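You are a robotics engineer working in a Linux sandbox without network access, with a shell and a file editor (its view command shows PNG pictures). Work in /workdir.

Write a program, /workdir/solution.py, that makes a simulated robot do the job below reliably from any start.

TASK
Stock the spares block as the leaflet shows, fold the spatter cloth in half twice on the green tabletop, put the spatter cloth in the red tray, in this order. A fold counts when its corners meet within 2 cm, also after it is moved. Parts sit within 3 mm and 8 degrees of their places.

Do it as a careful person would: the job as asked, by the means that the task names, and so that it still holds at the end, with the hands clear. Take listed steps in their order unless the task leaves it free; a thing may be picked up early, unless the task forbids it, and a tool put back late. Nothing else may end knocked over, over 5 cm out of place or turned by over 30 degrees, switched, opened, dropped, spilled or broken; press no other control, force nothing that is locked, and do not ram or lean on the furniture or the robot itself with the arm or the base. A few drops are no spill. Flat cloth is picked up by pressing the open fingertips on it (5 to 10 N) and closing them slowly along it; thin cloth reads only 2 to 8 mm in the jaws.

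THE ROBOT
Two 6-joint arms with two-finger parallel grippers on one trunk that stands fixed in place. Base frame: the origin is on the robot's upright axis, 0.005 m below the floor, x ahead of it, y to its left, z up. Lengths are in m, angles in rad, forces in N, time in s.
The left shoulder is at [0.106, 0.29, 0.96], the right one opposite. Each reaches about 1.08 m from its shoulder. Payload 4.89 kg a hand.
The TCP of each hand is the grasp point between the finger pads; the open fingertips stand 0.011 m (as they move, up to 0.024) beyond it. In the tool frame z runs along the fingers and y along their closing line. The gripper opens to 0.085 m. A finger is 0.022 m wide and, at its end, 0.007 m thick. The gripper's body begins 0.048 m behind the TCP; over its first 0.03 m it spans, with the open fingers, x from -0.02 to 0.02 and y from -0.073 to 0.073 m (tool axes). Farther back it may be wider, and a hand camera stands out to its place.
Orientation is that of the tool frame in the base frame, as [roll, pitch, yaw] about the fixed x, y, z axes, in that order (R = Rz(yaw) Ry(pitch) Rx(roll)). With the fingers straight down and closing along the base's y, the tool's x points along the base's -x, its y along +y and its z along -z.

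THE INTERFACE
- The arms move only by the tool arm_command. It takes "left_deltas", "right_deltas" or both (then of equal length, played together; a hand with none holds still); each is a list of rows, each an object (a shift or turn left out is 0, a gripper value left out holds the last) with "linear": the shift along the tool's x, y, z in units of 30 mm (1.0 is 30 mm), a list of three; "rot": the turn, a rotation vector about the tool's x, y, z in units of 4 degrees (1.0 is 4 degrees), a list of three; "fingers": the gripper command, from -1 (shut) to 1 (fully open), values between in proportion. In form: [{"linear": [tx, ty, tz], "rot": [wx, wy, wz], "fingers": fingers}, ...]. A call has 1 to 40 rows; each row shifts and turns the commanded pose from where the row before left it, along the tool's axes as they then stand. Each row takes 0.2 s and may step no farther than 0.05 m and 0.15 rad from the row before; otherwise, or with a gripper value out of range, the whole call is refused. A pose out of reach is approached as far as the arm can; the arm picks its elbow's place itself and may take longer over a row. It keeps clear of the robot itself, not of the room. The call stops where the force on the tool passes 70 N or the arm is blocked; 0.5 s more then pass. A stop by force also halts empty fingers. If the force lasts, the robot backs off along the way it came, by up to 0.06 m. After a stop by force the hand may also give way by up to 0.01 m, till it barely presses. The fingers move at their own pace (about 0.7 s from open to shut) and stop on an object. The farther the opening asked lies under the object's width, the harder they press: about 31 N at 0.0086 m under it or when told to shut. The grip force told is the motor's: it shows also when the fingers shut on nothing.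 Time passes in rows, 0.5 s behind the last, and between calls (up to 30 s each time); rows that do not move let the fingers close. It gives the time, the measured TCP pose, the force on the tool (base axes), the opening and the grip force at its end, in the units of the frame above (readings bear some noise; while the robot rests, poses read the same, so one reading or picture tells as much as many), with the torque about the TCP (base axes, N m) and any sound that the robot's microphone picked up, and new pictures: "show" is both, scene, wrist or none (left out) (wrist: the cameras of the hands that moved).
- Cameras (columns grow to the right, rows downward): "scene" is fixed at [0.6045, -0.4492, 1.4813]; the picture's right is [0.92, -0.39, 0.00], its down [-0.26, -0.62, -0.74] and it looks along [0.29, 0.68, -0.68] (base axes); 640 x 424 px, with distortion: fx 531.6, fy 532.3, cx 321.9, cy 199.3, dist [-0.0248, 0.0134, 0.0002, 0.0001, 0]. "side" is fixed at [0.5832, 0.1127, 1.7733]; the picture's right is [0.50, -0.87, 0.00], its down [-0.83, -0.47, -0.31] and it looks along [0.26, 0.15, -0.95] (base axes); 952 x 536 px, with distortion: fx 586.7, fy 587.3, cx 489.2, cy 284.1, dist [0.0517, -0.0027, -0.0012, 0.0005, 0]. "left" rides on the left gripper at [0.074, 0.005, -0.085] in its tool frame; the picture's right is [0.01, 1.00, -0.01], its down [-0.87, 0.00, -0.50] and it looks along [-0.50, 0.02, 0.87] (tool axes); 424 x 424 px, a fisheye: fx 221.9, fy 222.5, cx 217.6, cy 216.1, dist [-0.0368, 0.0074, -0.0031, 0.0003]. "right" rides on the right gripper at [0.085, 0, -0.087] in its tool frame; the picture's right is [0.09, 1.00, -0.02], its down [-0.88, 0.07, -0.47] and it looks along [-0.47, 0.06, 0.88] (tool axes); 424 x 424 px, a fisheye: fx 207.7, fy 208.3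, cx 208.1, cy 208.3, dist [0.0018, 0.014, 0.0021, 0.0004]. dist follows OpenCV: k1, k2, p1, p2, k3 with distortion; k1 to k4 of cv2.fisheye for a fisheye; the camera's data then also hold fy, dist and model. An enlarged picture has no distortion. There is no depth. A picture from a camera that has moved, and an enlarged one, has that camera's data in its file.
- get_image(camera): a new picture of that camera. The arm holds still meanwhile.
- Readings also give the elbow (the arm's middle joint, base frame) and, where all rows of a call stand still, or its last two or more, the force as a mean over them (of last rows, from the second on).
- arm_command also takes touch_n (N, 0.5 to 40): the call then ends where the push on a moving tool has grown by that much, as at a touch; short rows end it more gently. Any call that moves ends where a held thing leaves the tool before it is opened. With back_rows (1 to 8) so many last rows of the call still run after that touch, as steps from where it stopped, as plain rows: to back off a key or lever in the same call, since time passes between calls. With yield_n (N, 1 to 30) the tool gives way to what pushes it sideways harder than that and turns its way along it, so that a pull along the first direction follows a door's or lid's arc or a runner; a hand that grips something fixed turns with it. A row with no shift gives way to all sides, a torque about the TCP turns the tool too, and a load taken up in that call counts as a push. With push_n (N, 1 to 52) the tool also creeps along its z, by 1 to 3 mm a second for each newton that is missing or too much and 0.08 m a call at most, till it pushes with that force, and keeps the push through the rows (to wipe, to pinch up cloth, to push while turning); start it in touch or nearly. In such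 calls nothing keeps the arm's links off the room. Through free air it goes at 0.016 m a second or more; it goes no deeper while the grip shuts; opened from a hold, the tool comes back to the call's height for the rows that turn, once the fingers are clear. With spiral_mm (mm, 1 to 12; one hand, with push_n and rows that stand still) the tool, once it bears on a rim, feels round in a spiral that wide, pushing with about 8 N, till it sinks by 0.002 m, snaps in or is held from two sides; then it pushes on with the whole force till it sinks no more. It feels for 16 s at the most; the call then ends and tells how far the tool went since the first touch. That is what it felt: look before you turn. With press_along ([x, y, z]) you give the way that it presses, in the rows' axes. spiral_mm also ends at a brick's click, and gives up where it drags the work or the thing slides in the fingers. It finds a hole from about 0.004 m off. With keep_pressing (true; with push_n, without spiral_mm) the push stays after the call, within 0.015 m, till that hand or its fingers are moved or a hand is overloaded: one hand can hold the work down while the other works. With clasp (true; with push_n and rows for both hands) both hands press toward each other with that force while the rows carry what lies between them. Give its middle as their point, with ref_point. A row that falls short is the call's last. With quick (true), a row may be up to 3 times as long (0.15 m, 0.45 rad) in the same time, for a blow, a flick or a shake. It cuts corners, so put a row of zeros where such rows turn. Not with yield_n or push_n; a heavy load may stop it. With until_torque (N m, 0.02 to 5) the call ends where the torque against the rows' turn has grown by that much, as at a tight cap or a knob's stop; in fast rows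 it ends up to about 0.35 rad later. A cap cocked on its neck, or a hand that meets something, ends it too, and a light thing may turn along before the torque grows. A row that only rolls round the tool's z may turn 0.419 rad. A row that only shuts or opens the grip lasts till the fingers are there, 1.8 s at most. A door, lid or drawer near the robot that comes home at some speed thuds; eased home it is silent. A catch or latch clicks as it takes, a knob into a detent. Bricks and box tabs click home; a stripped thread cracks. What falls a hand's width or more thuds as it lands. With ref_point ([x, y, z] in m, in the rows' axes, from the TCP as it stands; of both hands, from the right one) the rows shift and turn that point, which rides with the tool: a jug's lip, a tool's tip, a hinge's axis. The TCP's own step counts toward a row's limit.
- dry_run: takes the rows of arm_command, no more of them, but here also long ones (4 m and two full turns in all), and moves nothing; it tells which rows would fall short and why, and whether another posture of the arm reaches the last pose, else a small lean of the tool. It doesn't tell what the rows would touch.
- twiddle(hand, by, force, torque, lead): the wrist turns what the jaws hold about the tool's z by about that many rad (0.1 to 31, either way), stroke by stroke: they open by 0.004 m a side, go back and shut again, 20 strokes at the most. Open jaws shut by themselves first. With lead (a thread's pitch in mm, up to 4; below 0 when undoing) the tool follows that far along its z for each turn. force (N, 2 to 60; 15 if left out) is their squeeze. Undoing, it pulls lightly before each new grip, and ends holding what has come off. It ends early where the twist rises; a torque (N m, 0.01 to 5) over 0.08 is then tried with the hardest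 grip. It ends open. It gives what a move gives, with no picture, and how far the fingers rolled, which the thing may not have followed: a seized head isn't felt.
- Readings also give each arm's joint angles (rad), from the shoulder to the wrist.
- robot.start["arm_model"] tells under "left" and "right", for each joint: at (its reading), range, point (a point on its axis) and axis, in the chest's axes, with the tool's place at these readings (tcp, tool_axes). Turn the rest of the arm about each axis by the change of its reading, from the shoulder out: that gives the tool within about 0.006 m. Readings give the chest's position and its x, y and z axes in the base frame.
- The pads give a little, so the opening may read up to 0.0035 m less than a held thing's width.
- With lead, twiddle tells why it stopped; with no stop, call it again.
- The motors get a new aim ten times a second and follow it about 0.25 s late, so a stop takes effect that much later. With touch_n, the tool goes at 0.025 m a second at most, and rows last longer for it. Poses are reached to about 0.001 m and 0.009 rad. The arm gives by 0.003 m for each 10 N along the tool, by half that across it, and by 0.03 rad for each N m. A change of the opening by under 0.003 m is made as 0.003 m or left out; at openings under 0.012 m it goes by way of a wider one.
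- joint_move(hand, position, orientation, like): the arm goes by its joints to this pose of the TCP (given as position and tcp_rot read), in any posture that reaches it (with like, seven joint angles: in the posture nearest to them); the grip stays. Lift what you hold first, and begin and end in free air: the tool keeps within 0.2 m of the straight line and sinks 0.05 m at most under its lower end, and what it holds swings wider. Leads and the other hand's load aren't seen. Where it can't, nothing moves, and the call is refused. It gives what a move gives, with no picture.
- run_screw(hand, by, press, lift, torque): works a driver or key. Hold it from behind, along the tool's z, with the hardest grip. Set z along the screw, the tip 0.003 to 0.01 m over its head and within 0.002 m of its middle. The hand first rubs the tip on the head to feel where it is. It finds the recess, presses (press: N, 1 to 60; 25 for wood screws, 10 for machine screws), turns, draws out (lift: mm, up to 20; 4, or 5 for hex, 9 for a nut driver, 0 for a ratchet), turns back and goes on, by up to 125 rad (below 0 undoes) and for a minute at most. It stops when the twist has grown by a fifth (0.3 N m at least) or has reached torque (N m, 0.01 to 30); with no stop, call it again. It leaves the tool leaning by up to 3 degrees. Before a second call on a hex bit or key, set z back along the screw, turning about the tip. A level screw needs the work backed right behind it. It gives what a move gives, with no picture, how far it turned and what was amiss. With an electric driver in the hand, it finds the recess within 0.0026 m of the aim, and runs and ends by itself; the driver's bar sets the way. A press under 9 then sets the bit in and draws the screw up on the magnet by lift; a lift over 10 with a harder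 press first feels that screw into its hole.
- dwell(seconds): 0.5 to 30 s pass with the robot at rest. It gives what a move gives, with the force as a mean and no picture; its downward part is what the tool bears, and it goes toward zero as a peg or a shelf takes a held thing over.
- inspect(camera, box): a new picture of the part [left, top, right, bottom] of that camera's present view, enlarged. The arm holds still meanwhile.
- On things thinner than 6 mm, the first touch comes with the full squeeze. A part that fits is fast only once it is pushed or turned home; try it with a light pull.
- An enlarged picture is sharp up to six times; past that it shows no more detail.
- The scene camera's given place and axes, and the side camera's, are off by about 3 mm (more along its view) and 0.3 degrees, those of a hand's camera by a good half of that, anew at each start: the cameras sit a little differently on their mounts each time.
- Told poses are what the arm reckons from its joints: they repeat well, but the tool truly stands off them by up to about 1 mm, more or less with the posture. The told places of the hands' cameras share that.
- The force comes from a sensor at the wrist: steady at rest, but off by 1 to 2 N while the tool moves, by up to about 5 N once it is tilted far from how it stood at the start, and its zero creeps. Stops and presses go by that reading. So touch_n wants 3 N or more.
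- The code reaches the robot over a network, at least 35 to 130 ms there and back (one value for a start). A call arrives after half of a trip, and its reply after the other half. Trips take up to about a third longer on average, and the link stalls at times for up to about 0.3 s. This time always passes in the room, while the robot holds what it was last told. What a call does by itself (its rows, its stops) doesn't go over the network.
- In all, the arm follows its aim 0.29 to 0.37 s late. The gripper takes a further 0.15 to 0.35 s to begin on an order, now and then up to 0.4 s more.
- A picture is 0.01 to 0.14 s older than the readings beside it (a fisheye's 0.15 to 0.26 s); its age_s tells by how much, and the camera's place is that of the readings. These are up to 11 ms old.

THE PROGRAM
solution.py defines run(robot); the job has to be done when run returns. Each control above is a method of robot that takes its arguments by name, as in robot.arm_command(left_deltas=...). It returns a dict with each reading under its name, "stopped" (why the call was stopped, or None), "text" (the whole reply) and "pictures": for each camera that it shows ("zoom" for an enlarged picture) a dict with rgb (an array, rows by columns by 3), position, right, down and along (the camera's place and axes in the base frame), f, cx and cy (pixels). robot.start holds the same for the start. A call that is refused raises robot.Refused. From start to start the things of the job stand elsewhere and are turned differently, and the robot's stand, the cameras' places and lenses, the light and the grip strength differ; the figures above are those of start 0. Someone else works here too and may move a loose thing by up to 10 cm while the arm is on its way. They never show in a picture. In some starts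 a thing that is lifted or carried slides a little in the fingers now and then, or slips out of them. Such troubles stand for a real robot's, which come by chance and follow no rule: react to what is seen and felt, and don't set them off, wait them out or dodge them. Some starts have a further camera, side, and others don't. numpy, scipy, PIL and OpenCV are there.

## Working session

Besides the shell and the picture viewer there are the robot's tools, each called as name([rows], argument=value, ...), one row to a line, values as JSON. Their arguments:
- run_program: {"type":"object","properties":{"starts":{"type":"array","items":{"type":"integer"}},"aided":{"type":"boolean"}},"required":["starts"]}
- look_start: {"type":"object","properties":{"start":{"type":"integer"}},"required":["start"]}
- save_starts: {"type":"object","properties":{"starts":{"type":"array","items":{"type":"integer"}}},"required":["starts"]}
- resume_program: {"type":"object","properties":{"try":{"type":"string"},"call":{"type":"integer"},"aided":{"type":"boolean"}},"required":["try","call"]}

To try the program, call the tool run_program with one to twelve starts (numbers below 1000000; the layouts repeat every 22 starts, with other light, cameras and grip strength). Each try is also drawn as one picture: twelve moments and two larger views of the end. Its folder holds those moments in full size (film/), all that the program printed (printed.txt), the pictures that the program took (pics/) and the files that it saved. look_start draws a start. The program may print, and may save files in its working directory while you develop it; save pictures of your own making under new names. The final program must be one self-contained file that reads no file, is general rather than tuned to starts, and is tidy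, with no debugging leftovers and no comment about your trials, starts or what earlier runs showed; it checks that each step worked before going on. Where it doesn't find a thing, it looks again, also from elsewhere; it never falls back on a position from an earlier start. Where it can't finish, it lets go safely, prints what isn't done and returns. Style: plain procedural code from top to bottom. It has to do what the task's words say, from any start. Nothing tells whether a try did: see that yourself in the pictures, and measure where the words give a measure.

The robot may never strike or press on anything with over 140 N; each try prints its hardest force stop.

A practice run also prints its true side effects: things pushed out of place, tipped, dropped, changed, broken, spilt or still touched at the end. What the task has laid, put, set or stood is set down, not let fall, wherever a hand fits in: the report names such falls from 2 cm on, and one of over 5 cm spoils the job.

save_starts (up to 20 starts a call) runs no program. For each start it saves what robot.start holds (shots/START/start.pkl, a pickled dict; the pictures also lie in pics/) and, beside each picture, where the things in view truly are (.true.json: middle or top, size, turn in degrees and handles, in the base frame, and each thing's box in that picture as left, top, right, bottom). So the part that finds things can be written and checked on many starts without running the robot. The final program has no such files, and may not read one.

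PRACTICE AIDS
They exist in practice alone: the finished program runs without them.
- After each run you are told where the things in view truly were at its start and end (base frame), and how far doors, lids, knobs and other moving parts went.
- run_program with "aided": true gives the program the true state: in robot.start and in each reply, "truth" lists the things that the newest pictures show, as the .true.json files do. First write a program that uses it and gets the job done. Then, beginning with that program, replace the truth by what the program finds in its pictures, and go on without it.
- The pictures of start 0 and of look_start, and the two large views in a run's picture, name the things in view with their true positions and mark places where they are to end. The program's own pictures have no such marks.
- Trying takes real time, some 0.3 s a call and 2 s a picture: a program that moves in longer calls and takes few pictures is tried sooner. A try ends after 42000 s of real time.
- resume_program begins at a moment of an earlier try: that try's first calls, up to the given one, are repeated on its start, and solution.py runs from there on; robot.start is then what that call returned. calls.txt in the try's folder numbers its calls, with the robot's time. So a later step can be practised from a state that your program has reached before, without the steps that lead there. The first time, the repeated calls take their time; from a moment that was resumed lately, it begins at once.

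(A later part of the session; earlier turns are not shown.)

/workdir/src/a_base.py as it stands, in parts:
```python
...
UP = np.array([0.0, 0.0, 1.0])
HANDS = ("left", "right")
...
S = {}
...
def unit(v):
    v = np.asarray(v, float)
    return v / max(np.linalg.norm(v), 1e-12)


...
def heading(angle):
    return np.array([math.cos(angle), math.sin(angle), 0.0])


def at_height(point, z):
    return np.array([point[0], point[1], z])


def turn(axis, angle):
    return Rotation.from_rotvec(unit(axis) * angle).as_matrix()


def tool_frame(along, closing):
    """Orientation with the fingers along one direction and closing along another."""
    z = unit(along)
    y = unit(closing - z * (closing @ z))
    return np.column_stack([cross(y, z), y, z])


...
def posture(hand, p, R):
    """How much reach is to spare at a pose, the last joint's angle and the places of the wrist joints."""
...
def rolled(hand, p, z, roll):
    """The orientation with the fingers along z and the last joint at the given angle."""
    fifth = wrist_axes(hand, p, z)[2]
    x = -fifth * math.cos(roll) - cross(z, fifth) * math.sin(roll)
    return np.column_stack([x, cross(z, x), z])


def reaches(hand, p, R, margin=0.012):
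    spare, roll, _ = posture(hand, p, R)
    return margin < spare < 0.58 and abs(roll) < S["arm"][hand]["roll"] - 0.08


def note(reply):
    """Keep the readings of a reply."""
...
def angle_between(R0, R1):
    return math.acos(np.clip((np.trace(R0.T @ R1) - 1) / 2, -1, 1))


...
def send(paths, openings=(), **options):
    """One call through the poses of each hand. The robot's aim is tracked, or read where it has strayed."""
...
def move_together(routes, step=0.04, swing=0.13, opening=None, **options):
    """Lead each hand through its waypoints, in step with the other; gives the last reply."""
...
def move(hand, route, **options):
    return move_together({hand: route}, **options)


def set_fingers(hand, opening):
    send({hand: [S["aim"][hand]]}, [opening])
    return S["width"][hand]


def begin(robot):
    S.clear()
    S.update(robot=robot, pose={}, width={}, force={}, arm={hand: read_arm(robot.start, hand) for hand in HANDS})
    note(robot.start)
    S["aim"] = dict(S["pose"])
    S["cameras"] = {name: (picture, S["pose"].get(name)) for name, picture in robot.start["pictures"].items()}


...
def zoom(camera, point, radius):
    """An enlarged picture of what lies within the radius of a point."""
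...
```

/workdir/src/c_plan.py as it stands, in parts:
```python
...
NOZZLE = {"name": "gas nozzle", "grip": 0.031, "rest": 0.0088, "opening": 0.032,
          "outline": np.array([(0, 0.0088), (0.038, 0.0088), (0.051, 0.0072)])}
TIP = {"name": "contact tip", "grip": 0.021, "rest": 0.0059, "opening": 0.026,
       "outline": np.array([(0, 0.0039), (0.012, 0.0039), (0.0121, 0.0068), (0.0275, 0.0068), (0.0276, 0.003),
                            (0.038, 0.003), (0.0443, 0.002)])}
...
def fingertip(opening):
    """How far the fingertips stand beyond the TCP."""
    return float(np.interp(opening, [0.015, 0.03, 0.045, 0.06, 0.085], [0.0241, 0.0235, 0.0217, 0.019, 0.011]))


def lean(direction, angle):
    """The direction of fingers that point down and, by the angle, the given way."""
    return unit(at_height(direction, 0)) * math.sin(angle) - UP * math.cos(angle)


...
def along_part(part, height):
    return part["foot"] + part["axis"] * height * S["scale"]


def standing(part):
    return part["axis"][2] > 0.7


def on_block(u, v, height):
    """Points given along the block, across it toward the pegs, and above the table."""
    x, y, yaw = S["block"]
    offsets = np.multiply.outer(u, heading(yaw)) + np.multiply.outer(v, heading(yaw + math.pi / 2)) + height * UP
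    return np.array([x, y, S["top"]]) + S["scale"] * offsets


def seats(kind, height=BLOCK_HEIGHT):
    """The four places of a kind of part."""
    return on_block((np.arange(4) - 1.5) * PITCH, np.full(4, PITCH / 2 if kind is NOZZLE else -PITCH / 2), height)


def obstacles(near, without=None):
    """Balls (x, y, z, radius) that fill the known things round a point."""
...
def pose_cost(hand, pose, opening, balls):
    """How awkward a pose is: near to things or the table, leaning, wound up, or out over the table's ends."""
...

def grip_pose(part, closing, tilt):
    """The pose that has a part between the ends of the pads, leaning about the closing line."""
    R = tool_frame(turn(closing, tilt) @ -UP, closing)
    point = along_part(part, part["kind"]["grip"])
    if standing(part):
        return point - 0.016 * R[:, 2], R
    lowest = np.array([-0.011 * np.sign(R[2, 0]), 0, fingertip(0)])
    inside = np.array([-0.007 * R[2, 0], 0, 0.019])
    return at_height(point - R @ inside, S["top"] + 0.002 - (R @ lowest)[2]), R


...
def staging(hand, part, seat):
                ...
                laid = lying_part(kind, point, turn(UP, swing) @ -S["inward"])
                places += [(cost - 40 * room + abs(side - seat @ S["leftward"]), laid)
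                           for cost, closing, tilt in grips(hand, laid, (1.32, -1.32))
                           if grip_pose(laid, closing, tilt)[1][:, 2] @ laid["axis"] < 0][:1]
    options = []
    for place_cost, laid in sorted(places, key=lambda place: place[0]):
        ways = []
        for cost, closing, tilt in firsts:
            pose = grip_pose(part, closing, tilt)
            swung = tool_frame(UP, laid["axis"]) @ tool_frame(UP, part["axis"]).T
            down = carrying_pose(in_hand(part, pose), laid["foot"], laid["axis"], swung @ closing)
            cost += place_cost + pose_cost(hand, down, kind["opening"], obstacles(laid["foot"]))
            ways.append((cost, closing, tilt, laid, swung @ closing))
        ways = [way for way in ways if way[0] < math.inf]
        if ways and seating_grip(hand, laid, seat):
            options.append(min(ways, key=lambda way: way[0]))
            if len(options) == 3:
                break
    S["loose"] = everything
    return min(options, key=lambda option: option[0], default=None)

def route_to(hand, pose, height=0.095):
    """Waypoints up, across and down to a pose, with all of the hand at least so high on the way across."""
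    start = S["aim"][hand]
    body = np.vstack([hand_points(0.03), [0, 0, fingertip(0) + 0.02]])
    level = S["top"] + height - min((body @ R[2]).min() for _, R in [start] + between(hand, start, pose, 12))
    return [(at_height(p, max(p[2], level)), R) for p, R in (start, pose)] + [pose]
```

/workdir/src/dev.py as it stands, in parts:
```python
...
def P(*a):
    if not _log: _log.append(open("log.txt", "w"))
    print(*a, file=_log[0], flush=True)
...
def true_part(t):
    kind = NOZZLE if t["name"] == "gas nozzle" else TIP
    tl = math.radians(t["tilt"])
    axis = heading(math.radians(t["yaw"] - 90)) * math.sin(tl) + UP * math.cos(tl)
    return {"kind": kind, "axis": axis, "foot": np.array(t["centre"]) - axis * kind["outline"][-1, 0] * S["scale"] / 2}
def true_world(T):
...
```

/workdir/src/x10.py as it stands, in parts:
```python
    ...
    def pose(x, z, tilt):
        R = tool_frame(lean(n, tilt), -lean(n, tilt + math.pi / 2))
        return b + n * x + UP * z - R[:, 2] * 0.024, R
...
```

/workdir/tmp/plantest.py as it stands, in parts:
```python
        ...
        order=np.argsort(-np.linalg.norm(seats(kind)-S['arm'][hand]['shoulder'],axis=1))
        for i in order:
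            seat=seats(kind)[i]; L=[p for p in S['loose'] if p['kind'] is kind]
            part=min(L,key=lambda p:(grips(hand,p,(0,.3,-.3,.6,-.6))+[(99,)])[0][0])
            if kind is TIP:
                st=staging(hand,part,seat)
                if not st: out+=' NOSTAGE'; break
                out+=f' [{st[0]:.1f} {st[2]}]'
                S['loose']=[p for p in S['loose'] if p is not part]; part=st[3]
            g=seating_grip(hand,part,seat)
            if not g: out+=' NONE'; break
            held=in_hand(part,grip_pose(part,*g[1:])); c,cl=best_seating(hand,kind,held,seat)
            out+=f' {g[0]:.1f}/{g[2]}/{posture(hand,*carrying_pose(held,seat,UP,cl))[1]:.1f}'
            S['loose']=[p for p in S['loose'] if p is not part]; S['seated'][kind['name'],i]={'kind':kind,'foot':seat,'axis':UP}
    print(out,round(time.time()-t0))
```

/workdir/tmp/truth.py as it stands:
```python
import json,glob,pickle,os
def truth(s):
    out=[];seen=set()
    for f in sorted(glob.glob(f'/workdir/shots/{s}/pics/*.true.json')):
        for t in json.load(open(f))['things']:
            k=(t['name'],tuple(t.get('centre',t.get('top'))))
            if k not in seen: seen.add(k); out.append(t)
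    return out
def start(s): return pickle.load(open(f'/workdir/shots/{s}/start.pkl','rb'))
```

View /workdir/tmp/m.png

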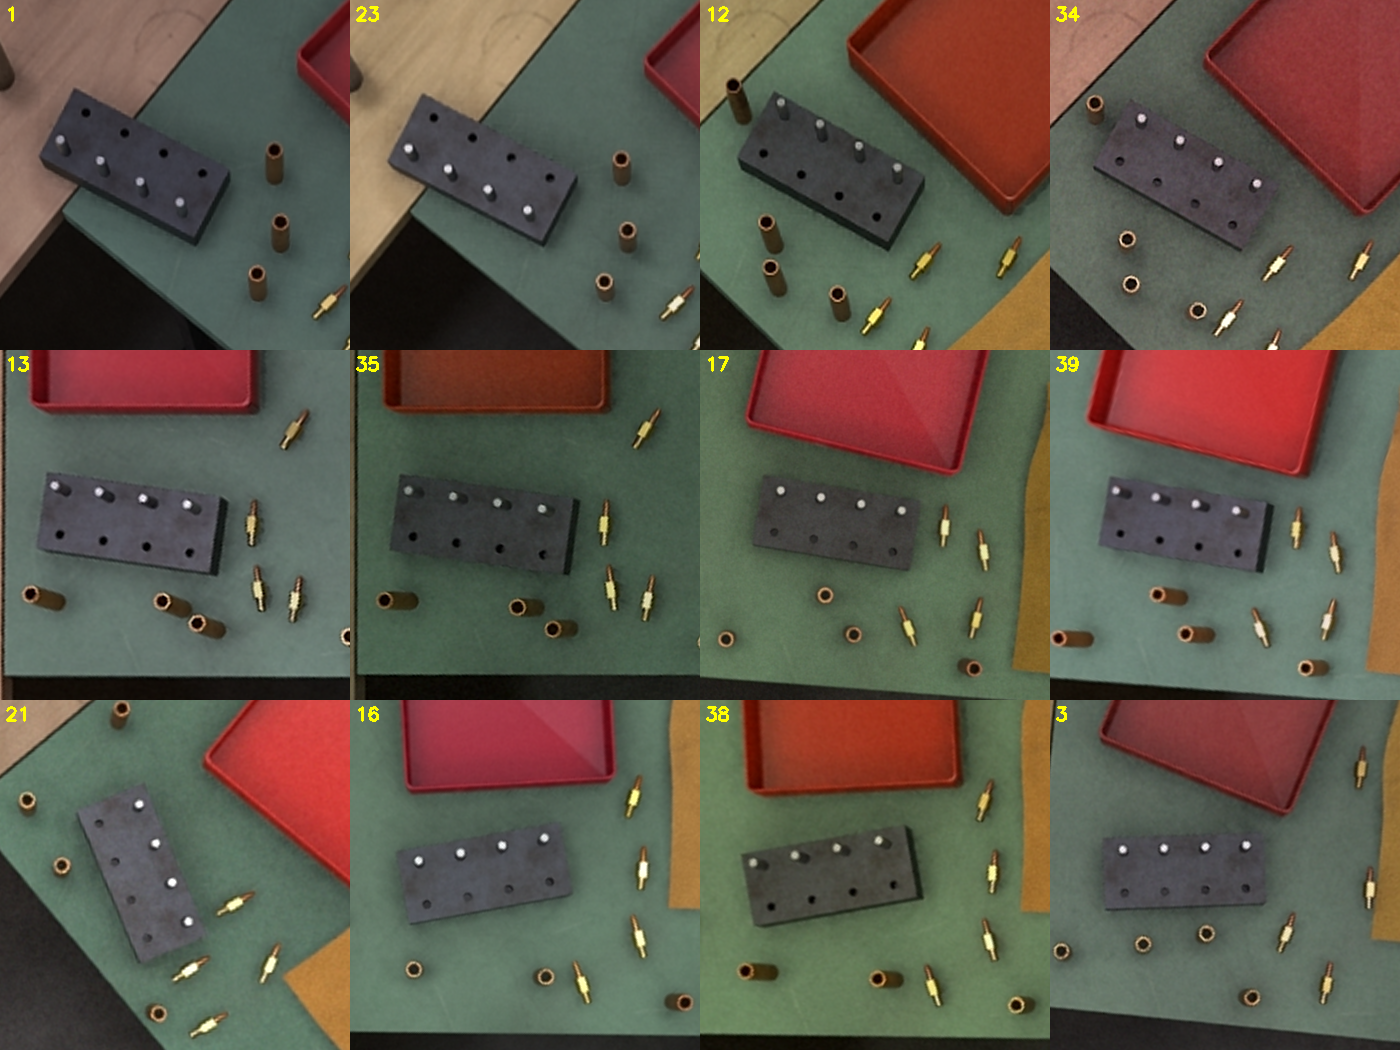

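```bash
cd /workdir && python3 - <<'E'
s=open('src/c_plan.py').read()
a=s.index('def grip_pose'); b=s.index('def route_to')
s=s[:a]+'''def lengthwise(part, closing):
    return abs(part["axis"] @ closing) > 0.7


def opening_for(part, closing):
    kind = part["kind"]
    return kind["outline"][-1, 0] * S["scale"] + 0.012 if lengthwise(part, closing) else kind["opening"]


def grip_pose(part, closing, tilt):
    """The pose that has a part between the ends of the pads, leaning about the closing line."""
    R = tool_frame(turn(closing, tilt) @ -UP, closing)
    length = part["kind"]["outline"][-1, 0]
    height, end = (length / 2, fingertip(length)) if lengthwise(part, closing) else (part["kind"]["grip"], fingertip(0))
    point = along_part(part, height)
    if standing(part):
        return point - (end - 0.008) * R[:, 2], R
    lowest = np.array([-0.011 * np.sign(R[2, 0]), 0, end])
    inside = np.array([-0.007 * R[2, 0], 0, end - 0.005])
    return at_height(point - R @ inside, S["top"] + 0.002 - (R @ lowest)[2]), R


def in_hand(part, pose):
    """A part's foot and axis in the tool frame."""
    return (part["foot"] - pose[0]) @ pose[1], part["axis"] @ pose[1]


def standing_pose(held, foot, closing):
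    """The pose that stands a held part upright with its foot at a point."""
    R = tool_frame(UP, closing) @ tool_frame(held[1], np.array([0.0, 1.0, 0.0])).T
    return foot - R @ held[0], R


def laying_pose(part, pose, laid):
    """The pose that lays a part, gripped where it lay, in another place."""
    swing = tool_frame(UP, laid["axis"]) @ tool_frame(UP, part["axis"]).T
    return laid["foot"] + swing @ (pose[0] - part["foot"]), swing @ pose[1]


def level_directions(count, first=0.0):
    return [heading(first + angle) for angle in np.arange(count) * 2 * math.pi / count]


def cheapest(options):
    return min((option for option in options if option[0] < math.inf), key=lambda option: option[0], default=None)


def grips(hand, part, tilts):
    """The possible grips (cost, closing line, tilt) of a part, best first."""
    balls = obstacles(part["foot"], part)
    lines = level_directions(24) if standing(part) else level_directions(4, bearing(part["axis"]))
    options = [(pose_cost(hand, grip_pose(part, closing, tilt), opening_for(part, closing), balls)
                + 1.5 * lengthwise(part, closing), closing, tilt)
               for closing in lines for tilt in sorted({*tilts, *(-t for t in tilts)})]
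    return sorted((option for option in options if option[0] < math.inf), key=lambda option: option[0])


def best_seating(hand, kind, held, seat):
    """The cost and the closing line of the best way to stand a held part on its seat, or None."""
    balls = obstacles(seat)
    balls = balls[(np.linalg.norm(balls[:, :2] - seat[:2], axis=1) > 0.005) & (balls[:, 2] > seat[2] + 0.001)]
    return cheapest((pose_cost(hand, standing_pose(held, seat, closing), kind["opening"] - 0.005, balls), closing)
                    for closing in level_directions(24))


def seating_grip(hand, part, seat):
    """The best grip (cost, closing line, tilt) from which a part can be stood on its seat, or None."""
    options, seatings = [], {}
    for cost, closing, tilt in grips(hand, part, (0, 0.2, 0.4, 0.6, 0.75) if standing(part) else (1.1, 1.32, 1.45)):
        held = in_hand(part, grip_pose(part, closing, tilt))
        if held[1][2] < -0.5:
            if tilt not in seatings:
                seatings[tilt] = best_seating(hand, part["kind"], held, seat)
            if seatings[tilt]:
                options.append((cost + seatings[tilt][0] + 4 * (1 + held[1][2]), closing, tilt))
    return cheapest(options)


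def lying_part(kind, grip_point, axis):
    centre = at_height(grip_point, S["top"] + kind["rest"] * S["scale"])
    return {"kind": kind, "foot": centre - axis * kind["grip"] * S["scale"], "axis": axis}


def free_places(part, seat):
    """Free spots by the table's front edge as (cost, point), best first."""
    places, level = [], seat @ S["leftward"]
    for side in np.arange(max(level - 0.3, S["ends"][0] + 0.05), min(level + 0.3, S["ends"][1] - 0.05), 0.025):
        for depth in (0.06, 0.03):
            point = S["inward"] * (S["front"] + depth) + S["leftward"] * side
            balls = obstacles(point, part)
            room = min(0.05, (np.linalg.norm(balls[:, :2] - point[:2], axis=1) - balls[:, 3]).min(initial=1),
                       -cv2.pointPolygonTest(np.float32(S["cloth"][:, :2]), tuple(point[:2]), True))
            if room > 0.022:
                places.append((2.6 - 40 * room - 10 * depth + abs(side - level), point))
    return sorted(places, key=lambda place: place[0])


def staging(hand, part, seat):
    """How to lay a part by the table's edge, top outward, so that it can be gripped end on; failing that, nearer.

    Gives (cost, closing line, tilt, the part as laid) or None.
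    """
    firsts = grips(hand, part, (0, 0.25, 0.5, 0.7))[:6]
    everything, options, nearer = S["loose"], [], []
    S["loose"] = [other for other in everything if other is not part]
    for place_cost, point in free_places(part, seat):
        if options and place_cost > cheapest(options)[0] - 1.9:
            break
        balls = obstacles(point)
        for axis in [turn(UP, swing) @ -S["inward"] for swing in (0, 0.3, -0.3)] + [part["axis"]]:
            laid = lying_part(part["kind"], point, axis)
            way = cheapest((place_cost + cost + pose_cost(hand, laying_pose(part, grip_pose(part, closing, tilt), laid),
                                                          opening_for(part, closing), balls), closing, tilt, laid)
                           for cost, closing, tilt in firsts)
            if way and axis is part["axis"]:
                nearer.append((way[0] + 10 * np.linalg.norm((point - S["arm"][hand]["shoulder"])[:2]), *way[1:]))
            elif way and (second := seating_grip(hand, laid, seat)):
                options.append((way[0] + second[0], *way[1:]))
    S["loose"] = everything
    return cheapest(options) or cheapest(nearer)


def next_part(hand, kind):
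    """Of the loose parts that are easy to grip, the one nearest to the pegs, where room will get scarce."""
    def urgency(part):
        cost = min([grip[0] for grip in grips(hand, part, (0, 0.3, 0.6))], default=1e6)
        return max(cost, 2.5) + np.linalg.norm(seats(NOZZLE) - part["foot"], axis=1).min()
    return min((part for part in S["loose"] if part["kind"] is kind), key=urgency, default=None)


'''+s[b:]
open('src/c_plan.py','w').write(s)
s=open('src/a_base.py').read()
s=s.replace('''def at_height(''','''def bearing(direction):
    return math.atan2(direction[1], direction[0])


def at_height(''')
open('src/a_base.py','w').write(s)
s=open('tmp/plantest.py').read()
a=s.index("        for i in order"); b=s.index("    print(out")
s=s[:a]+'''        for i in order:
            seat=seats(kind)[i]; part=next_part(hand,kind)
            for k in range(3):
                g=seating_grip(hand,part,seat)
                if g and (g[0]<3 or k or standing(part)): break
                st=staging(hand,part,seat)
                if not st: out+=' NOSTAGE'; break
                out+=f' [{st[0]:.1f} {st[2]}{"L"*lengthwise(part,st[1]).item()} {along_part(st[3],.021)@S["inward"]-S["front"]:.2f}]'
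                S['loose']=[p for p in S['loose'] if p is not part]; part=st[3]
            if not g: out+=' NONE'; break
            held=in_hand(part,grip_pose(part,*g[1:])); c,cl=best_seating(hand,kind,held,seat)
            out+=f' {g[0]:.1f}/{g[2]}'
            S['loose']=[p for p in S['loose'] if p is not part]; S['seated'][kind['name'],i]={'kind':kind,'foot':seat,'axis':UP}
'''+s[b:].replace("print(out,","print(out.replace('0.','.'),")
open('tmp/plantest.py','w').write(s)
E
cd tmp && python3 plantest.py 1 2 7 12 13 17 21
```

```text
1 left  .7/-.2 .7/-.4 .1/0 .1/0 [9.0 0 .06] 8.5/1.32 [9.4 -.25 .03] 8.6/1.1 [8.9 0 .06] 8.5/-1.1 [4.3 -.25 .03] 3.7/1.32 3
2 right  .1/0 .2/0 .1/0 .1/0 [2.9 .7 .03] 1.5/-1.32 [2.5 0 .03] 1.5/1.32 [2.0 0 .03] 1.5/1.32 1.6/1.1 3
7 left  .1/0 .1/0 .2/0 .1/0 [2.5 .25 .03] 1.5/-1.32 [2.2 0 .06] 1.6/-1.32 [2.0 0 .06] 1.6/-1.32 1.8/1.1 3
12 right  1.2/-.4 .3/-.2 .3/-.2 .1/0 [1.9 0 .06] 1.5/-1.32 [1.8 0 .06] 1.5/1.32 [1.7 0 .06] 1.5/1.32 [1.6 0 .06] 1.4/1.32 2
13 left  .2/0 .2/0 .1/0 .1/0 [3.8 0L .06] 1.5/-1.32 [2.2 -.25 .06] 1.6/-1.32 [2.1 0 .06] 1.6/1.32 1.6/1.1 5
17 left  .1/0 .1/0 .1/0 .1/0 [4.2 .5L .06] 1.5/-1.32 [1.8 0 .06] 1.6/-1.32 [1.8 0 .06] 1.6/1.32 [1.7 0 .06] 1.5/-1.32 4
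21 right  .1/0 .1/0 .7/-.4 .2/-.2 [1.9 0 .06] 1.4/-1.32 [3.7 0L .06] 1.5/-1.32 [2.0 0 .06] 1.6/-1.32 1.6/1.1 3
```

```bash
cd /workdir && python3 - <<'E'
s=open('src/c_plan.py').read()
s=s.replace('''        held = in_hand(part, grip_pose(part, closing, tilt))
        if held[1][2] < -0.5:
''','''        pose = grip_pose(part, closing, tilt)
        held = in_hand(part, pose)
        if standing(part) or (held[1][2] < -0.5 and pose[1][:, 2] @ S["inward"] > 0.6):
''')
s=s.replace('''    start = S["aim"][hand]
    body = np''','''    start = S["aim"][hand]
    if np.linalg.norm((pose[0] - start[0])[:2]) < 0.008 and angle_between(start[1], pose[1]) < 0.3:
        return [(at_height(pose[0], max(pose[0][2], start[0][2] - 0.01)), pose[1]), pose]
    body = np''')
s+='''

def raised(pose, height):
    return pose[0] + height * UP, pose[1]
'''
open('src/c_plan.py','w').write(s)
s=open('src/dev.py').read()
s+='''
import pickle, sys
REC = []
class Spy:
    def __init__(self, robot): self.r = robot; self.start = robot.start; self.Refused = robot.Refused; self.n = 0
    def __getattr__(self, name):
        def call(**k):
            r = getattr(self.r, name)(**k); self.n += 1
            S["last"] = r
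            if "time_s" in r: S["t"] = r["time_s"]
            note(r)
            f = sys._getframe(1); tags = []
            while f and f.f_code.co_name != "run": tags.append(f.f_code.co_name); f = f.f_back
            if r.get("stopped") and "as much as was asked" not in r["stopped"]: P("  STOP", self.n, tags[:4], r["stopped"])
            if "sound" in r.get("text", ""): P("  SOUND", self.n, tags[:4], [l for l in r["text"].splitlines() if "sound" in l])
            for cam, p in r.get("pictures", {}).items():
                rec = dict(n=self.n, tags=tags, tag=S.get("tag"), cam=k.get("camera", cam), pic={a: b for a, b in p.items() if a != "rgb"}, png=cv2.imencode(".png", np.ascontiguousarray(p["rgb"]))[1].tobytes(), truth=r.get("truth"),
                           S={a: b for a, b in S.items() if a not in ("robot", "cameras", "last", "views")})
                with open("rec.pkl", "ab") as f: pickle.dump(rec, f)
            return r
        return call
def last_truth():
    T = S["last"].get("truth", [])
    return T["things"] if isinstance(T, dict) else T
'''
open('src/dev.py','w').write(s)
E
cat > src/x11.py <<'E'

def true_near(kind, point, radius=0.03):
    c = [(np.linalg.norm(np.array(t["centre"]) - point), t) for t in last_truth() if t["name"] == kind["name"]]
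    c = sorted([x for x in c if x[0] < radius], key=lambda x: x[0])
    return (true_part(c[0][1]), c[0][1]) if c else (None, None)

def look_at_part(hand, part):
    S["tag"] = ("part", part)
    zoom(hand, along_part(part, 0.024), 0.045)
    seen, t = true_near(part["kind"], along_part(part, 0.024), 0.15)
    if seen is None: P("  not seen"); return False
    if not standing(seen):
        if seen["axis"] @ part["axis"] < 0: P("  flipped truth", t)
        seen = lying_part(seen["kind"], along_part(seen, seen["kind"]["grip"]), unit(at_height(seen["axis"], 0)))
    P("  look", (seen["foot"] - part["foot"]) * 1000, t["yaw"], t["tilt"], t["foot_top_z"])
    part.update(seen)
    return True

def take(hand, part, closing, tilt):
    pose, opening = grip_pose(part, closing, tilt), opening_for(part, closing)
    move(hand, route_to(hand, raised(pose, 0.036 if standing(part) else 0.016)), opening=opening)
    feel = abs(tilt) > 1
    r = move(hand, [raised(pose, -0.005 if feel else 0)], step=0.002 if feel else 0.005, touch_n=4)
    off = (S["pose"][hand][0] - pose[0])
    level = 0
    if feel and r["stopped"]:
        level = off[2] + 0.002
        move(hand, [raised(pose, level - 0.001)])
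    w = set_fingers(hand, 0)
    P("  take", tilt, bool(r["stopped"]), off * 1000, "w", w, "F", S["force"][hand])
    return in_hand(part, raised(S["pose"][hand], -level))

def lay(hand, part, laid, opening):
    pose = laying_pose(part, S["aim"][hand], laid)
    r = move(hand, route_to(hand, raised(pose, 0.008)))
    if r["stopped"]: return False
    r = move(hand, [raised(pose, -0.0005)], step=0.002, touch_n=3)
    P("  lay", bool(r["stopped"]), (S["pose"][hand][0] - pose[0]) * 1000, S["width"][hand])
    set_fingers(hand, opening)
    move(hand, [raised(pose, 0.06)])
    part.update(laid)
    return True

def seat_part(hand, part, held, seat):
    kind = part["kind"]
    closing = best_seating(hand, kind, held, seat)[1]
    pose = standing_pose(held, seat, closing)
    high = 0.04 if kind is NOZZLE else 0.022
    r = move(hand, route_to(hand, raised(pose, high)))
    if r["stopped"]: return False
    S["tag"] = ("held", kind, held, seat)
    zoom(hand, seat + UP * (high + 0.005), 0.04)
    p, R = S["pose"][hand]
    seen, t = true_near(kind, p + R @ (held[0] + 0.022 * held[1]))
    if seen:
        h2 = in_hand(seen, (p, R)); P("  in hand err", (h2[0] - held[0]) * 1000, "tilt", t["tilt"], "roll", round(posture(hand, p, R)[1], 2), "w", S["width"][hand])
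    if kind is TIP: move(hand, [raised(pose, 0.003)])
    e0 = (S["pose"][hand][0] - pose[0]) * 1000
    r = move(hand, [raised(pose, -0.002 if kind is NOZZLE else -0.013)], step=0.004 if kind is NOZZLE else 0.0015, touch_n=3)
    d = (S["pose"][hand][0] - pose[0])
    P("  down", e0, bool(r["stopped"]), d * 1000, S["force"][hand])
    if kind is TIP and d[2] > -0.007:
        t0 = S["t"]
        r = send({hand: [S["aim"][hand]] * 2}, push_n=8, spiral_mm=4, press_along=(pose[1].T @ -UP).tolist())
        P("  spiral", (S["pose"][hand][0] - pose[0]) * 1000, S["force"][hand], round(S["t"] - t0, 1), r["text"][:200].replace("\n", "|") if not S.get("once") else ""); S["once"] = 1
    set_fingers(hand, S["width"][hand] + 0.009)
    move(hand, [raised(pose, 0.06)], step=0.02)
    S["tag"] = ("seated", kind, seat)
    zoom(hand, seat + UP * 0.02, 0.045)
    seen, t = true_near(kind, seat + 0.02 * UP)
    P("  RESULT", None if not seen else ((seen["foot"] - seat) * 1000, t["tilt"], t["foot_top_z"]), "t", S["t"], "call", S["robot"].n)
    return True

def view_pose(hand, point, distance, roll):
    """Fingers toward a point from a distance, leaning no more than the reach asks."""
    outward = point - S["arm"][hand]["shoulder"]
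    for tilt in np.arange(0, 1.0, 0.05):
        z = lean(outward, tilt)
        pose = point - distance * z, rolled(hand, point - distance * z, z, roll)
        if reaches(hand, *pose):
            break
    return pose

def run(robot):
    begin(Spy(robot))
    S["last"] = robot.start
    true_world(last_truth())
    pts = [p["foot"] for p in S["loose"]] + list(seats(TIP))
    hand = min(HANDS, key=lambda h: max(np.linalg.norm((p - S["arm"][h]["shoulder"])[:2]) for p in pts))
    other = HANDS[hand == "left"]
    P(hand, S["scale"], S["top"], len(S["loose"]))
    D = tool_frame(-UP, np.array([0, 1.0, 0]))
    c = np.mean(S["tray"], 0); c = c + S["inward"] * (S["front"] + 0.14 - c @ S["inward"]) - 0.04 * S["leftward"]
    S["tag"] = ("high",)
    hi = view_pose(hand, c, 0.34, 0)
    park = at_height(S["arm"][other]["shoulder"] + [0.4, 0, 0], S["top"] + 0.38)
    move_together({hand: [(at_height(S["aim"][hand][0], max(S["top"] + 0.34, S["aim"][hand][0][2])), D), hi], other: [(at_height(S["aim"][other][0], park[2]), D), (park, D)]}, show="wrist")
    zoom(hand, c + 0.09 * S["leftward"], 0.17); zoom(hand, c - 0.09 * S["leftward"], 0.17)
    b = on_block(0.0, 0.0, 0.03)
    for dist, roll in ((0.24, -1.4), (0.13, -1.4), (0.13, 0), (0.13, 1.4)):
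        move(hand, [view_pose(hand, b, dist, roll)])
        S["tag"] = ("calib",)
        zoom(hand, b, 0.095)
    for kind in (NOZZLE, TIP):
        for i in np.argsort(-np.linalg.norm(seats(kind) - S["arm"][hand]["shoulder"], axis=1)):
            seat, part = seats(kind)[i], next_part(hand, kind)
            if part is None: break
            P(kind["name"], i, part["foot"])
            plan = seating_grip(hand, part, seat) if standing(part) else staging(hand, part, seat)
            move(hand, route_to(hand, raised(grip_pose(part, *plan[1:3]), 0.06)), opening=opening_for(part, plan[1]))
            ok = look_at_part(hand, part)
            for _ in range(3):
                if not ok: break
                plan = seating_grip(hand, part, seat)
                if plan: break
                _, closing, tilt, laid = staging(hand, part, seat)
                take(hand, part, closing, tilt)
                ok = lay(hand, part, laid, opening_for(part, closing)) and look_at_part(hand, part)
            if ok:
                held = take(hand, part, *plan[1:])
                S["loose"] = [p for p in S["loose"] if p is not part]
                ok = seat_part(hand, part, held, seat)
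            S["loose"] = [p for p in S["loose"] if p is not part]
            if ok: S["seated"][kind["name"], i] = {"kind": kind, "foot": seat - UP * 0.012 * (kind is TIP), "axis": UP}
            else:
                S["tag"] = ("high",)
                move(hand, route_to(hand, hi), opening=0.085, show="wrist"); zoom(hand, c + 0.09 * S["leftward"], 0.17); zoom(hand, c - 0.09 * S["leftward"], 0.17)
    S["tag"] = ("end",)
    move(hand, route_to(hand, view_pose(hand, b, 0.15, 0)), opening=0.085); zoom(hand, b, 0.1)
    move(hand, [hi]); zoom(hand, c + 0.09 * S["leftward"], 0.17)
E
cat src/a_base.py src/c_plan.py src/dev.py src/x11.py > solution.py
```

```text
(no output)
```

run_program(starts=[0,12], aided=true)

```text
start 0: the program ran to its end; ended at 283 s after 147 calls; force stops 3, the hardest at 96 N; side effects: none; picture: runs/018_start0/film.png
truly, at the start (base frame, m): spares block middle [0.782, 0.428, 0.768], turned -89.0 degrees; gas nozzle middle [0.697, 0.427, 0.77], turned 29.0 degrees; contact tip middle [0.712, 0.316, 0.751], turned 72.0 degrees; gas nozzle middle [0.663, 0.437, 0.77], turned 27.0 degrees; contact tip middle [0.703, 0.269, 0.751], turned 111.0 degrees; gas nozzle middle [0.666, 0.379, 0.77], turned 136.0 degrees; contact tip middle [0.897, 0.223, 0.751], turned 66.0 degrees; gas nozzle middle [0.701, 0.361, 0.77], turned 2.0 degrees; contact tip middle [0.778, 0.238, 0.751], turned 54.0 degrees; spatter cloth middle [0.795, 0.078, 0.746], its own corners [[0.662, 0.23, 0.746], [0.636, -0.047, 0.747], [0.929, -0.058, 0.746], [0.948, 0.186, 0.746]], 96% lying open; green tabletop top [0.943, -0.328, 0.745], turned -93.0 degrees; red tray top [0.978, 0.371, 0.749], turned -94.0 degrees; black paint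 tin middle [0.504, 0.686, 0.805], turned 22.0 degrees; blue work t-shirt middle [0.759, -0.35, 0.767], its own corners (two of the hem, then the upper outer ends) [[0.843, -0.156, 0.746], [0.759, -0.292, 0.746], [0.872, -0.389, 0.757], [0.841, -0.227, 0.761]], the middle of its top edge [0.765, -0.512, 0.786], 23% lying open; jig star knob middle [0.448, 0.794, 0.756], turned 154.0 degrees; flanged bronze bush middle [0.562, 0.801, 0.757], turned 23.0 degrees
truly, at the end (base frame, m): spares block middle [0.783, 0.429, 0.768], turned -88.0 degrees; gas nozzle middle [0.8, 0.491, 0.794], turned 114.0 degrees; contact tip middle [0.764, 0.366, 0.779], turned 125.0 degrees; gas nozzle middle [0.802, 0.45, 0.794], turned 113.0 degrees; contact tip middle [0.761, 0.448, 0.779], turned 60.0 degrees; gas nozzle middle [0.803, 0.408, 0.794], turned 165.0 degrees; contact tip middle [0.762, 0.407, 0.779], turned 61.0 degrees; gas nozzle middle [0.805, 0.368, 0.794], turned 83.0 degrees; contact tip middle [0.759, 0.489, 0.779], turned 92.0 degrees; spatter cloth middle [0.795, 0.078, 0.746], its own corners [[0.662, 0.23, 0.746], [0.636, -0.047, 0.747], [0.928, -0.058, 0.746], [0.947, 0.186, 0.746]], 96% lying open; green tabletop top [0.943, -0.328, 0.745], turned -93.0 degrees; red tray top [0.978, 0.371, 0.749], turned -94.0 degrees; red tray middle [0.978, 0.371, 0.763], turned -94.0 degrees; water bottle middle [0.869, 0.695, 0.881], turned -29.0 degrees

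start 12: the program crashed; ended at 251 s after 133 calls; force stops 0; side effects: none; picture: runs/018_start12/film.png
truly, at the start (base frame, m): spares block middle [0.92, -0.114, 0.759], turned -119.0 degrees; gas nozzle middle [0.983, -0.024, 0.762], turned 39.0 degrees; contact tip middle [0.779, -0.157, 0.742], turned 52.0 degrees; gas nozzle middle [0.809, -0.059, 0.762], turned -68.0 degrees; contact tip middle [0.747, -0.2, 0.742], turned 66.0 degrees; gas nozzle middle [0.852, -0.055, 0.762], turned -18.0 degrees; contact tip middle [0.834, -0.207, 0.742], turned 50.0 degrees; gas nozzle middle [0.784, -0.123, 0.762], turned -41.0 degrees; contact tip middle [0.837, -0.29, 0.742], turned 61.0 degrees; spatter cloth middle [0.736, -0.413, 0.737], its own corners [[0.731, -0.211, 0.737], [0.533, -0.407, 0.738], [0.751, -0.604, 0.737], [0.921, -0.429, 0.737]], 96% lying open; green tabletop top [0.543, -0.772, 0.736], turned -134.0 degrees; red tray top [1.036, -0.287, 0.74], turned -134.0 degrees; blue work t-shirt middle [0.391, -0.666, 0.758], its own corners (two of the hem, then the upper outer ends) [[0.582, -0.576, 0.737], [0.429, -0.623, 0.737], [0.45, -0.771, 0.748], [0.533, -0.629, 0.752]], the middle of its top edge [0.288, -0.793, 0.777], 23% lying open
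truly, at the end (base frame, m): spares block middle [0.92, -0.114, 0.759], turned -119.0 degrees; gas nozzle middle [0.97, -0.068, 0.786], turned 51.0 degrees; contact tip middle [0.89, -0.122, 0.771], turned 92.0 degrees; gas nozzle middle [0.906, -0.179, 0.786], turned -36.0 degrees; contact tip middle [0.803, -0.092, 0.742], turned -151.0 degrees; gas nozzle middle [0.948, -0.106, 0.786], turned 39.0 degrees; contact tip middle [0.932, -0.047, 0.771], turned 58.0 degrees; gas nozzle middle [0.928, -0.142, 0.786], turned -42.0 degrees; contact tip middle [0.912, -0.085, 0.771], turned 90.0 degrees; spatter cloth middle [0.736, -0.413, 0.737], its own corners [[0.731, -0.211, 0.737], [0.533, -0.407, 0.738], [0.75, -0.603, 0.737], [0.921, -0.428, 0.737]], 96% lying open; green tabletop top [0.543, -0.772, 0.736], turned -134.0 degrees; red tray top [1.036, -0.287, 0.74], turned -134.0 degrees; red tray middle [1.036, -0.287, 0.755], turned -134.0 degrees; water bottle middle [1.026, 0.2, 0.871], turned 36.0 degrees; brush jar middle [0.879, 0.264, 0.791], turned -126.0 degrees
Traceback (most recent call last):
  File "solution.py", line 696, in run
    held = take(hand, part, *plan[1:])
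  File "solution.py", line 599, in take
    r = move(hand, [raised(pose, -0.005 if feel else 0)], step=0.002 if feel else 0.005, touch_n=4)
  File "solution.py", line 173, in move
    return move_together({hand: route}, **options)
  File "solution.py", line 165, in move_together
    reply = send({hand: poses[first:first + 40] for hand, poses in paths.items()},
  File "solution.py", line 147, in send
    reply = note(S["robot"].arm_command(**deltas, **options))
                 ~~~~~~~~~~~~~~~~~~~~~~^^^^^^^^^^^^^^^^^^^^^
  File "solution.py", line 560, in call
    r = getattr(self.r, name)(**k); self.n += 1
Refused: row 1 steps farther than a row can; nothing moved
```

```bash
cd /workdir
cat runs/018_start0/log.txt; grep -v look runs/018_start12/log.txt | tail -28
```

```text
left 1.0 0.745 8
gas nozzle 3 [0.701  0.361  0.7445]
  look [0. 0. 0.] 2.0 0 [0.745, 0.796]
  take 0 False [0.  0.5 0.1] w 0.0178 F [-0.8 -0.2  0.6]
  in hand err [ 0.0962  0.8431 -0.4999] tilt 0 roll -1.2 w 0.0178
  down [ 0.3756  0.2572 40.    ] True [ 1.2756  0.0572 22.3   ] [ 0.4 -0.8 -0.4]
  RESULT (array([ 0.6929, -0.6127,  3.5   ]), 0, [0.768, 0.819]) t 31.3 call 22
gas nozzle 0 [0.697  0.427  0.7445]
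  look [0. 0. 0.] 29.0 0 [0.745, 0.796]
  take 0 False [ 0.9  0.1 -0.1] w 0.0163 F [ 0.6  0.2 -0.1]
  in hand err [-0.3478 -0.2958  0.3987] tilt 0 roll -1.3 w 0.0163
  down [ 0.6119 -0.3943 39.9   ] True [0.5119 0.1057 2.9   ] [-0.5  0.8  0.2]
  RESULT (array([0.8133, 0.9058, 3.5   ]), 0, [0.768, 0.819]) t 49.8 call 33
gas nozzle 2 [0.666  0.379  0.7445]
  look [0. 0. 0.] 136.0 0 [0.745, 0.796]
  take 0 False [ 0.3 -0.6 -0. ] w 0.017 F [-0.4  0.6  1. ]
  in hand err [ 0.3704 -1.0427  0.1953] tilt 0 roll -1.4 w 0.017
  down [-0.5472 -0.6879 39.7   ] True [-0.1472 -0.0879  2.8   ] [-1.   0.6  1. ]
  RESULT (array([ 0.3997, -0.1065,  3.5   ]), 0, [0.768, 0.819]) t 65.3 call 44
gas nozzle 1 [0.663  0.437  0.7445]
  look [0. 0. 0.] 27.0 0 [0.745, 0.796]
  take 0 False [-0.1 -0.5  0.2] w 0.017 F [-0.3  0.3 -0.2]
  in hand err [ 0.1181  0.3891 -0.0035] tilt 1 roll -1.35 w 0.017
  down [ 0.12   -0.4973 40.5   ] True [ 0.22   -0.3973  3.1   ] [-0.2  0.2  0.5]
  RESULT (array([0.1065, 0.3997, 3.5   ]), 0, [0.768, 0.819]) t 83.4 call 55
contact tip 3 [0.6909 0.3228 0.751 ]
  look [ 0.   0.  -0.1] 72.0 90 [0.745, 0.757]
  take 0 False [-0.0063 -0.0554 -0.1   ] w 0.0137 F [ 0.2  0.4 -0.1]
  lay False [-0.3158 -0.2009 -0.1   ] 0.0137
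  look [-0.0831 -0.2898  0.    ] -76.0 90 [0.745, 0.757]
  take -1.32 True [ 0.0041 -0.3092 -2.2369] w 0.0137 F [-0.4  1.8 -0.3]
  in hand err [-1.083   1.1862 -0.2358] tilt 1 roll 2.7 w 0.0137
  STOP 73 ['send', 'move_together', 'move', 'seat_part'] stopped in row 10 (left hand): the force on the tool passed its limit at 70 N (the readings are from after the stop); the commanded pose is now the measured one
  down [0.3365 0.4361 3.191 ] True [-0.0635 -0.7639 -7.209 ] [ 0.1  0.4 -0.2]
  RESULT (array([ 0.1867, -1.9058, -8.15  ]), 0, [0.757, 0.801]) t 124.7 call 76
contact tip 0 [0.7601 0.251  0.751 ]
  look [ 0.   0.  -0.1] 54.0 90 [0.745, 0.757]
  take 0 False [0.4304 0.324  0.5   ] w 0.0137 F [-0.8  0.2 -0.1]
  lay True [-0.5255 -0.0759  0.4   ] 0.0137
  look [-0.1928 -0.4647  0.    ] -76.0 90 [0.745, 0.757]
  take -1.32 True [ 1.3041  0.0908 -2.1369] w 0.0137 F [-0.1  1.8 -0.1]
  in hand err [ 0.0514  0.1316 -0.2297] tilt 0 roll -2.83 w 0.0137
  down [-0.9561 -0.3411  3.2246] True [-1.0561 -0.3411  3.2246] [0.2 0.6 0.8]
  STOP 96 ['send', 'seat_part'] stopped in row 2 (left hand): the force on the tool passed its limit at 70 N (the readings are from after the stop); the commanded pose is now the measured one
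  spiral [-0.6561  0.5589 -7.8754] [-2.9  1.   0.6] 3.5 time_s: 172.8|left_position: [0.7483, 0.4888, 0.7947]|left_tcp_rot: [-3.131, -0.246, -0.004]|left_ft_force: [-2.9, 1.0, 0.6]|left_mean force: [-1.09, 0.65, 5.39]|left_moment: [-0.16, 0.09, -0.05]|left
  RESULT (array([-0.6929,  0.6127, -8.15  ]), 0, [0.757, 0.801]) t 175.6 call 99
contact tip 2 [0.8768 0.232  0.751 ]
  look [ 0.   0.  -0.1] 66.0 90 [0.745, 0.757]
  take 0 False [-0.5494  0.9323 -0.2   ] w 0.0137 F [-1.   0.3  0.3]
  lay False [ 0.1698 -0.0469 -0.4   ] 0.0137
  look [-1.1975 -0.6357  0.    ] -76.0 90 [0.745, 0.757]
  take -1.32 True [ 0.7041  0.8908 -1.6369] w 0.0137 F [ 0.2  2.4 -0.9]
  in hand err [0.2881 0.1433 1.7802] tilt 1 roll -2.39 w 0.0137
  down [ 0.2122 -0.7943  2.161 ] True [-0.1878 -0.3943 -7.839 ] [-0.2  1.5  1. ]
  RESULT (array([-0.1065, -0.3997, -8.15  ]), 0, [0.757, 0.801]) t 218.5 call 120
contact tip 1 [0.6823 0.2611 0.751 ]
  look [ 0.   0.  -0.1] 111.0 90 [0.745, 0.757]
  take 0 False [-0.0264  0.0121 -0.6   ] w 0.0137 F [-0.1  0.5  0. ]
  lay False [ 0.7722 -0.4614 -0.4   ] 0.0137
  look [ 0.3048 -0.0502  0.    ] -76.0 90 [0.745, 0.757]
  take -1.32 True [ 0.3041 -0.0092 -1.9369] w 0.0137 F [0.9 2.9 0.8]
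  in hand err [1.8965 0.2264 0.6415] tilt 1 roll -2.89 w 0.0115
  down [0.5378 0.2854 3.1279] True [0.5378 0.3854 2.8279] [0.4 1.  0.2]
  STOP 140 ['send', 'seat_part'] stopped in row 2 (left hand): the force on the tool passed its limit at 96 N (the readings are from after the stop); the commanded pose is now the measured one
  spiral [-3.6622  0.4854 -8.5721] [-0.1  0.5  0.2] 8.1 
  RESULT (array([-0.3997,  0.1065, -8.15  ]), 0, [0.757, 0.801]) t 275.4 call 143
contact tip 0 [ 0.8165 -0.1923  0.742 ]
  take 0 False [-0.3924  0.6384  0.    ] w 0.0139 F [ 0.1 -0.2  0.5]
  lay False [ 0.1106  0.3331 -0.2   ] 0.0139
  take -1.32 True [ 0.3306 -0.498  -2.9369] w 0.0139 F [-1.1  1.2 -1.9]
  in hand err [ 0.1347  0.8541 -0.66  ] tilt 1 roll -2.32 w 0.0139
  down [ 0.8641 -0.1552  3.4628] True [ 0.8641 -0.0552  2.1628] [ 0.  -0.2  0.4]
  STOP 74 ['send', 'seat_part'] stopped in row 2 (right hand): it sank and bears again, or is held from two sides; the commanded pose is now the measured one
  spiral [ 0.4641  2.2448 -8.9372] [ 0.3 -0.7  1.5] 6.3 time_s: 125.1|left_position: [0.4602, 0.4187, 1.1156]|left_tcp_rot: [-3.141, 0.003, -3.136]|left_ft_force: [-0.1, -0.3, 0.2]|left_mean force: [-0.14, -0.02, 0.29]|left_moment: [0.06, 0.01, -0.03]|left
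  RESULT (array([-0.0969,  2.1419, -8.4273]), 0, [0.748, 0.793]) t 128.0 call 77
contact tip 1 [ 0.817  -0.2789  0.742 ]
  take 0 False [ 0.3363 -0.1744 -0.4   ] w 0.0139 F [-0.1 -0.1 -0.1]
  lay False [ 0.4426 -0.257  -0.4   ] 0.0139
  take 1.32 True [ 0.6467 -0.3608 -2.6369] w 0.0139 F [-0.9  1.8 -1.2]
  in hand err [-0.7467 -0.5041 -0.4042] tilt 0 roll 0.24 w 0.0139
  down [-0.409   0.334   2.9552] True [-0.709   0.234  -9.2448] [ 0.2 -0.5 -0.2]
  RESULT (array([ 0.1329,  0.6374, -8.4273]), 0, [0.748, 0.793]) t 172.7 call 98
contact tip 2 [ 0.761  -0.1429  0.742 ]
  take 0 False [ 0.0337 -0.1295  0.    ] w 0.0139 F [ 0.3 -0.5  0.3]
  lay False [-0.0588  0.3363 -0.1   ] 0.0139
  take 1.32 True [ 0.2799  1.2256 -2.6369] w 0.0139 F [-0.5  2.4 -1.1]
  in hand err [ 0.1532  0.0549 -0.1322] tilt 1 roll 0.2 w 0.0139
  down [ 0.0208 -0.3402  2.7465] True [-0.0792 -0.3402  2.7465] [-0.5 -0.3  0.8]
  STOP 117 ['send', 'seat_part'] stopped in row 2 (right hand): it sank and bears again, or is held from two sides; the commanded pose is now the measured one
  spiral [-2.3792 -0.2402 -9.4535] [0.1 0.3 1. ] 5.1 
  RESULT (array([-1.6374,  0.1329, -8.4273]), 0, [0.748, 0.793]) t 221.8 call 120
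contact tip 3 [ 0.7262 -0.1907  0.742 ]
  take 0 False [0.0824 0.4181 0.1   ] w 0.0139 F [-0.1  0.2  0.6]
  lay False [0.2397 0.2296 0.2   ] 0.0139
```

```bash
cd /workdir
sed -n 68,76p runs/018_start0/calls.txt; cat > src/x12.py <<'E'

def run(robot):
    begin(Spy(robot)); S["scale"] = 1
    h = "left"
    p0, R = S["aim"][h]
    def show(tag, r):
        P(tag, (S["pose"][h][0] - p0) * 1000, S["force"][h], r["left_moment"], S["width"][h], r["left_gripper_force"], (r["stopped"] or "")[28:90])
    def step(d, **k):
        return note(S["robot"].arm_command(left_deltas=[{"linear": (R.T @ np.array(x) / 30).tolist()} for x in d], **k))
    for d in ([0.3, 0, 0], [0.3, 0, 0], [-0.3, 0, 0], [-0.3, 0, 0], [0, -0.3, 0], [0, -0.3, 0], [0, -0.3, 0]):
        show(d, step([d]))
    for i in range(14):
        r = step([[0, 0, -0.5]] * 2); show(i, r)
        if r["stopped"]: P(r["text"][:300]); break
    for i in range(3):
        show("up", step([[0, 0, 1.0]] * 2))
    for v in (0.5, 1.5, 3):
        show(("down", v), step([[0, 0, -v]] * int(9 / v), touch_n=3))
        show("up", step([[0, 0, 1.0]] * 5))
    zoom(h, S["pose"][h][0] + R[:, 2] * 0.025, 0.025)
    P([t for t in last_truth() if t["name"] in ("contact tip", "spares block")])
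    set_fingers(h, 0.022)
    zoom(h, S["pose"][h][0] + R[:, 2] * 0.025, 0.025)
    P([t for t in last_truth() if t["name"] in ("contact tip", "spares block")])
E
cat src/a_base.py src/c_plan.py src/dev.py src/x12.py > solution.py
```

```text
68 109.9 s arm_command
69 111.2 s arm_command
70 118.5 s arm_command
71 118.6 s inspect
72 119.6 s arm_command
73 122.1 s arm_command
74 123.2 s arm_command
75 124.7 s arm_command
76 124.8 s inspect
```

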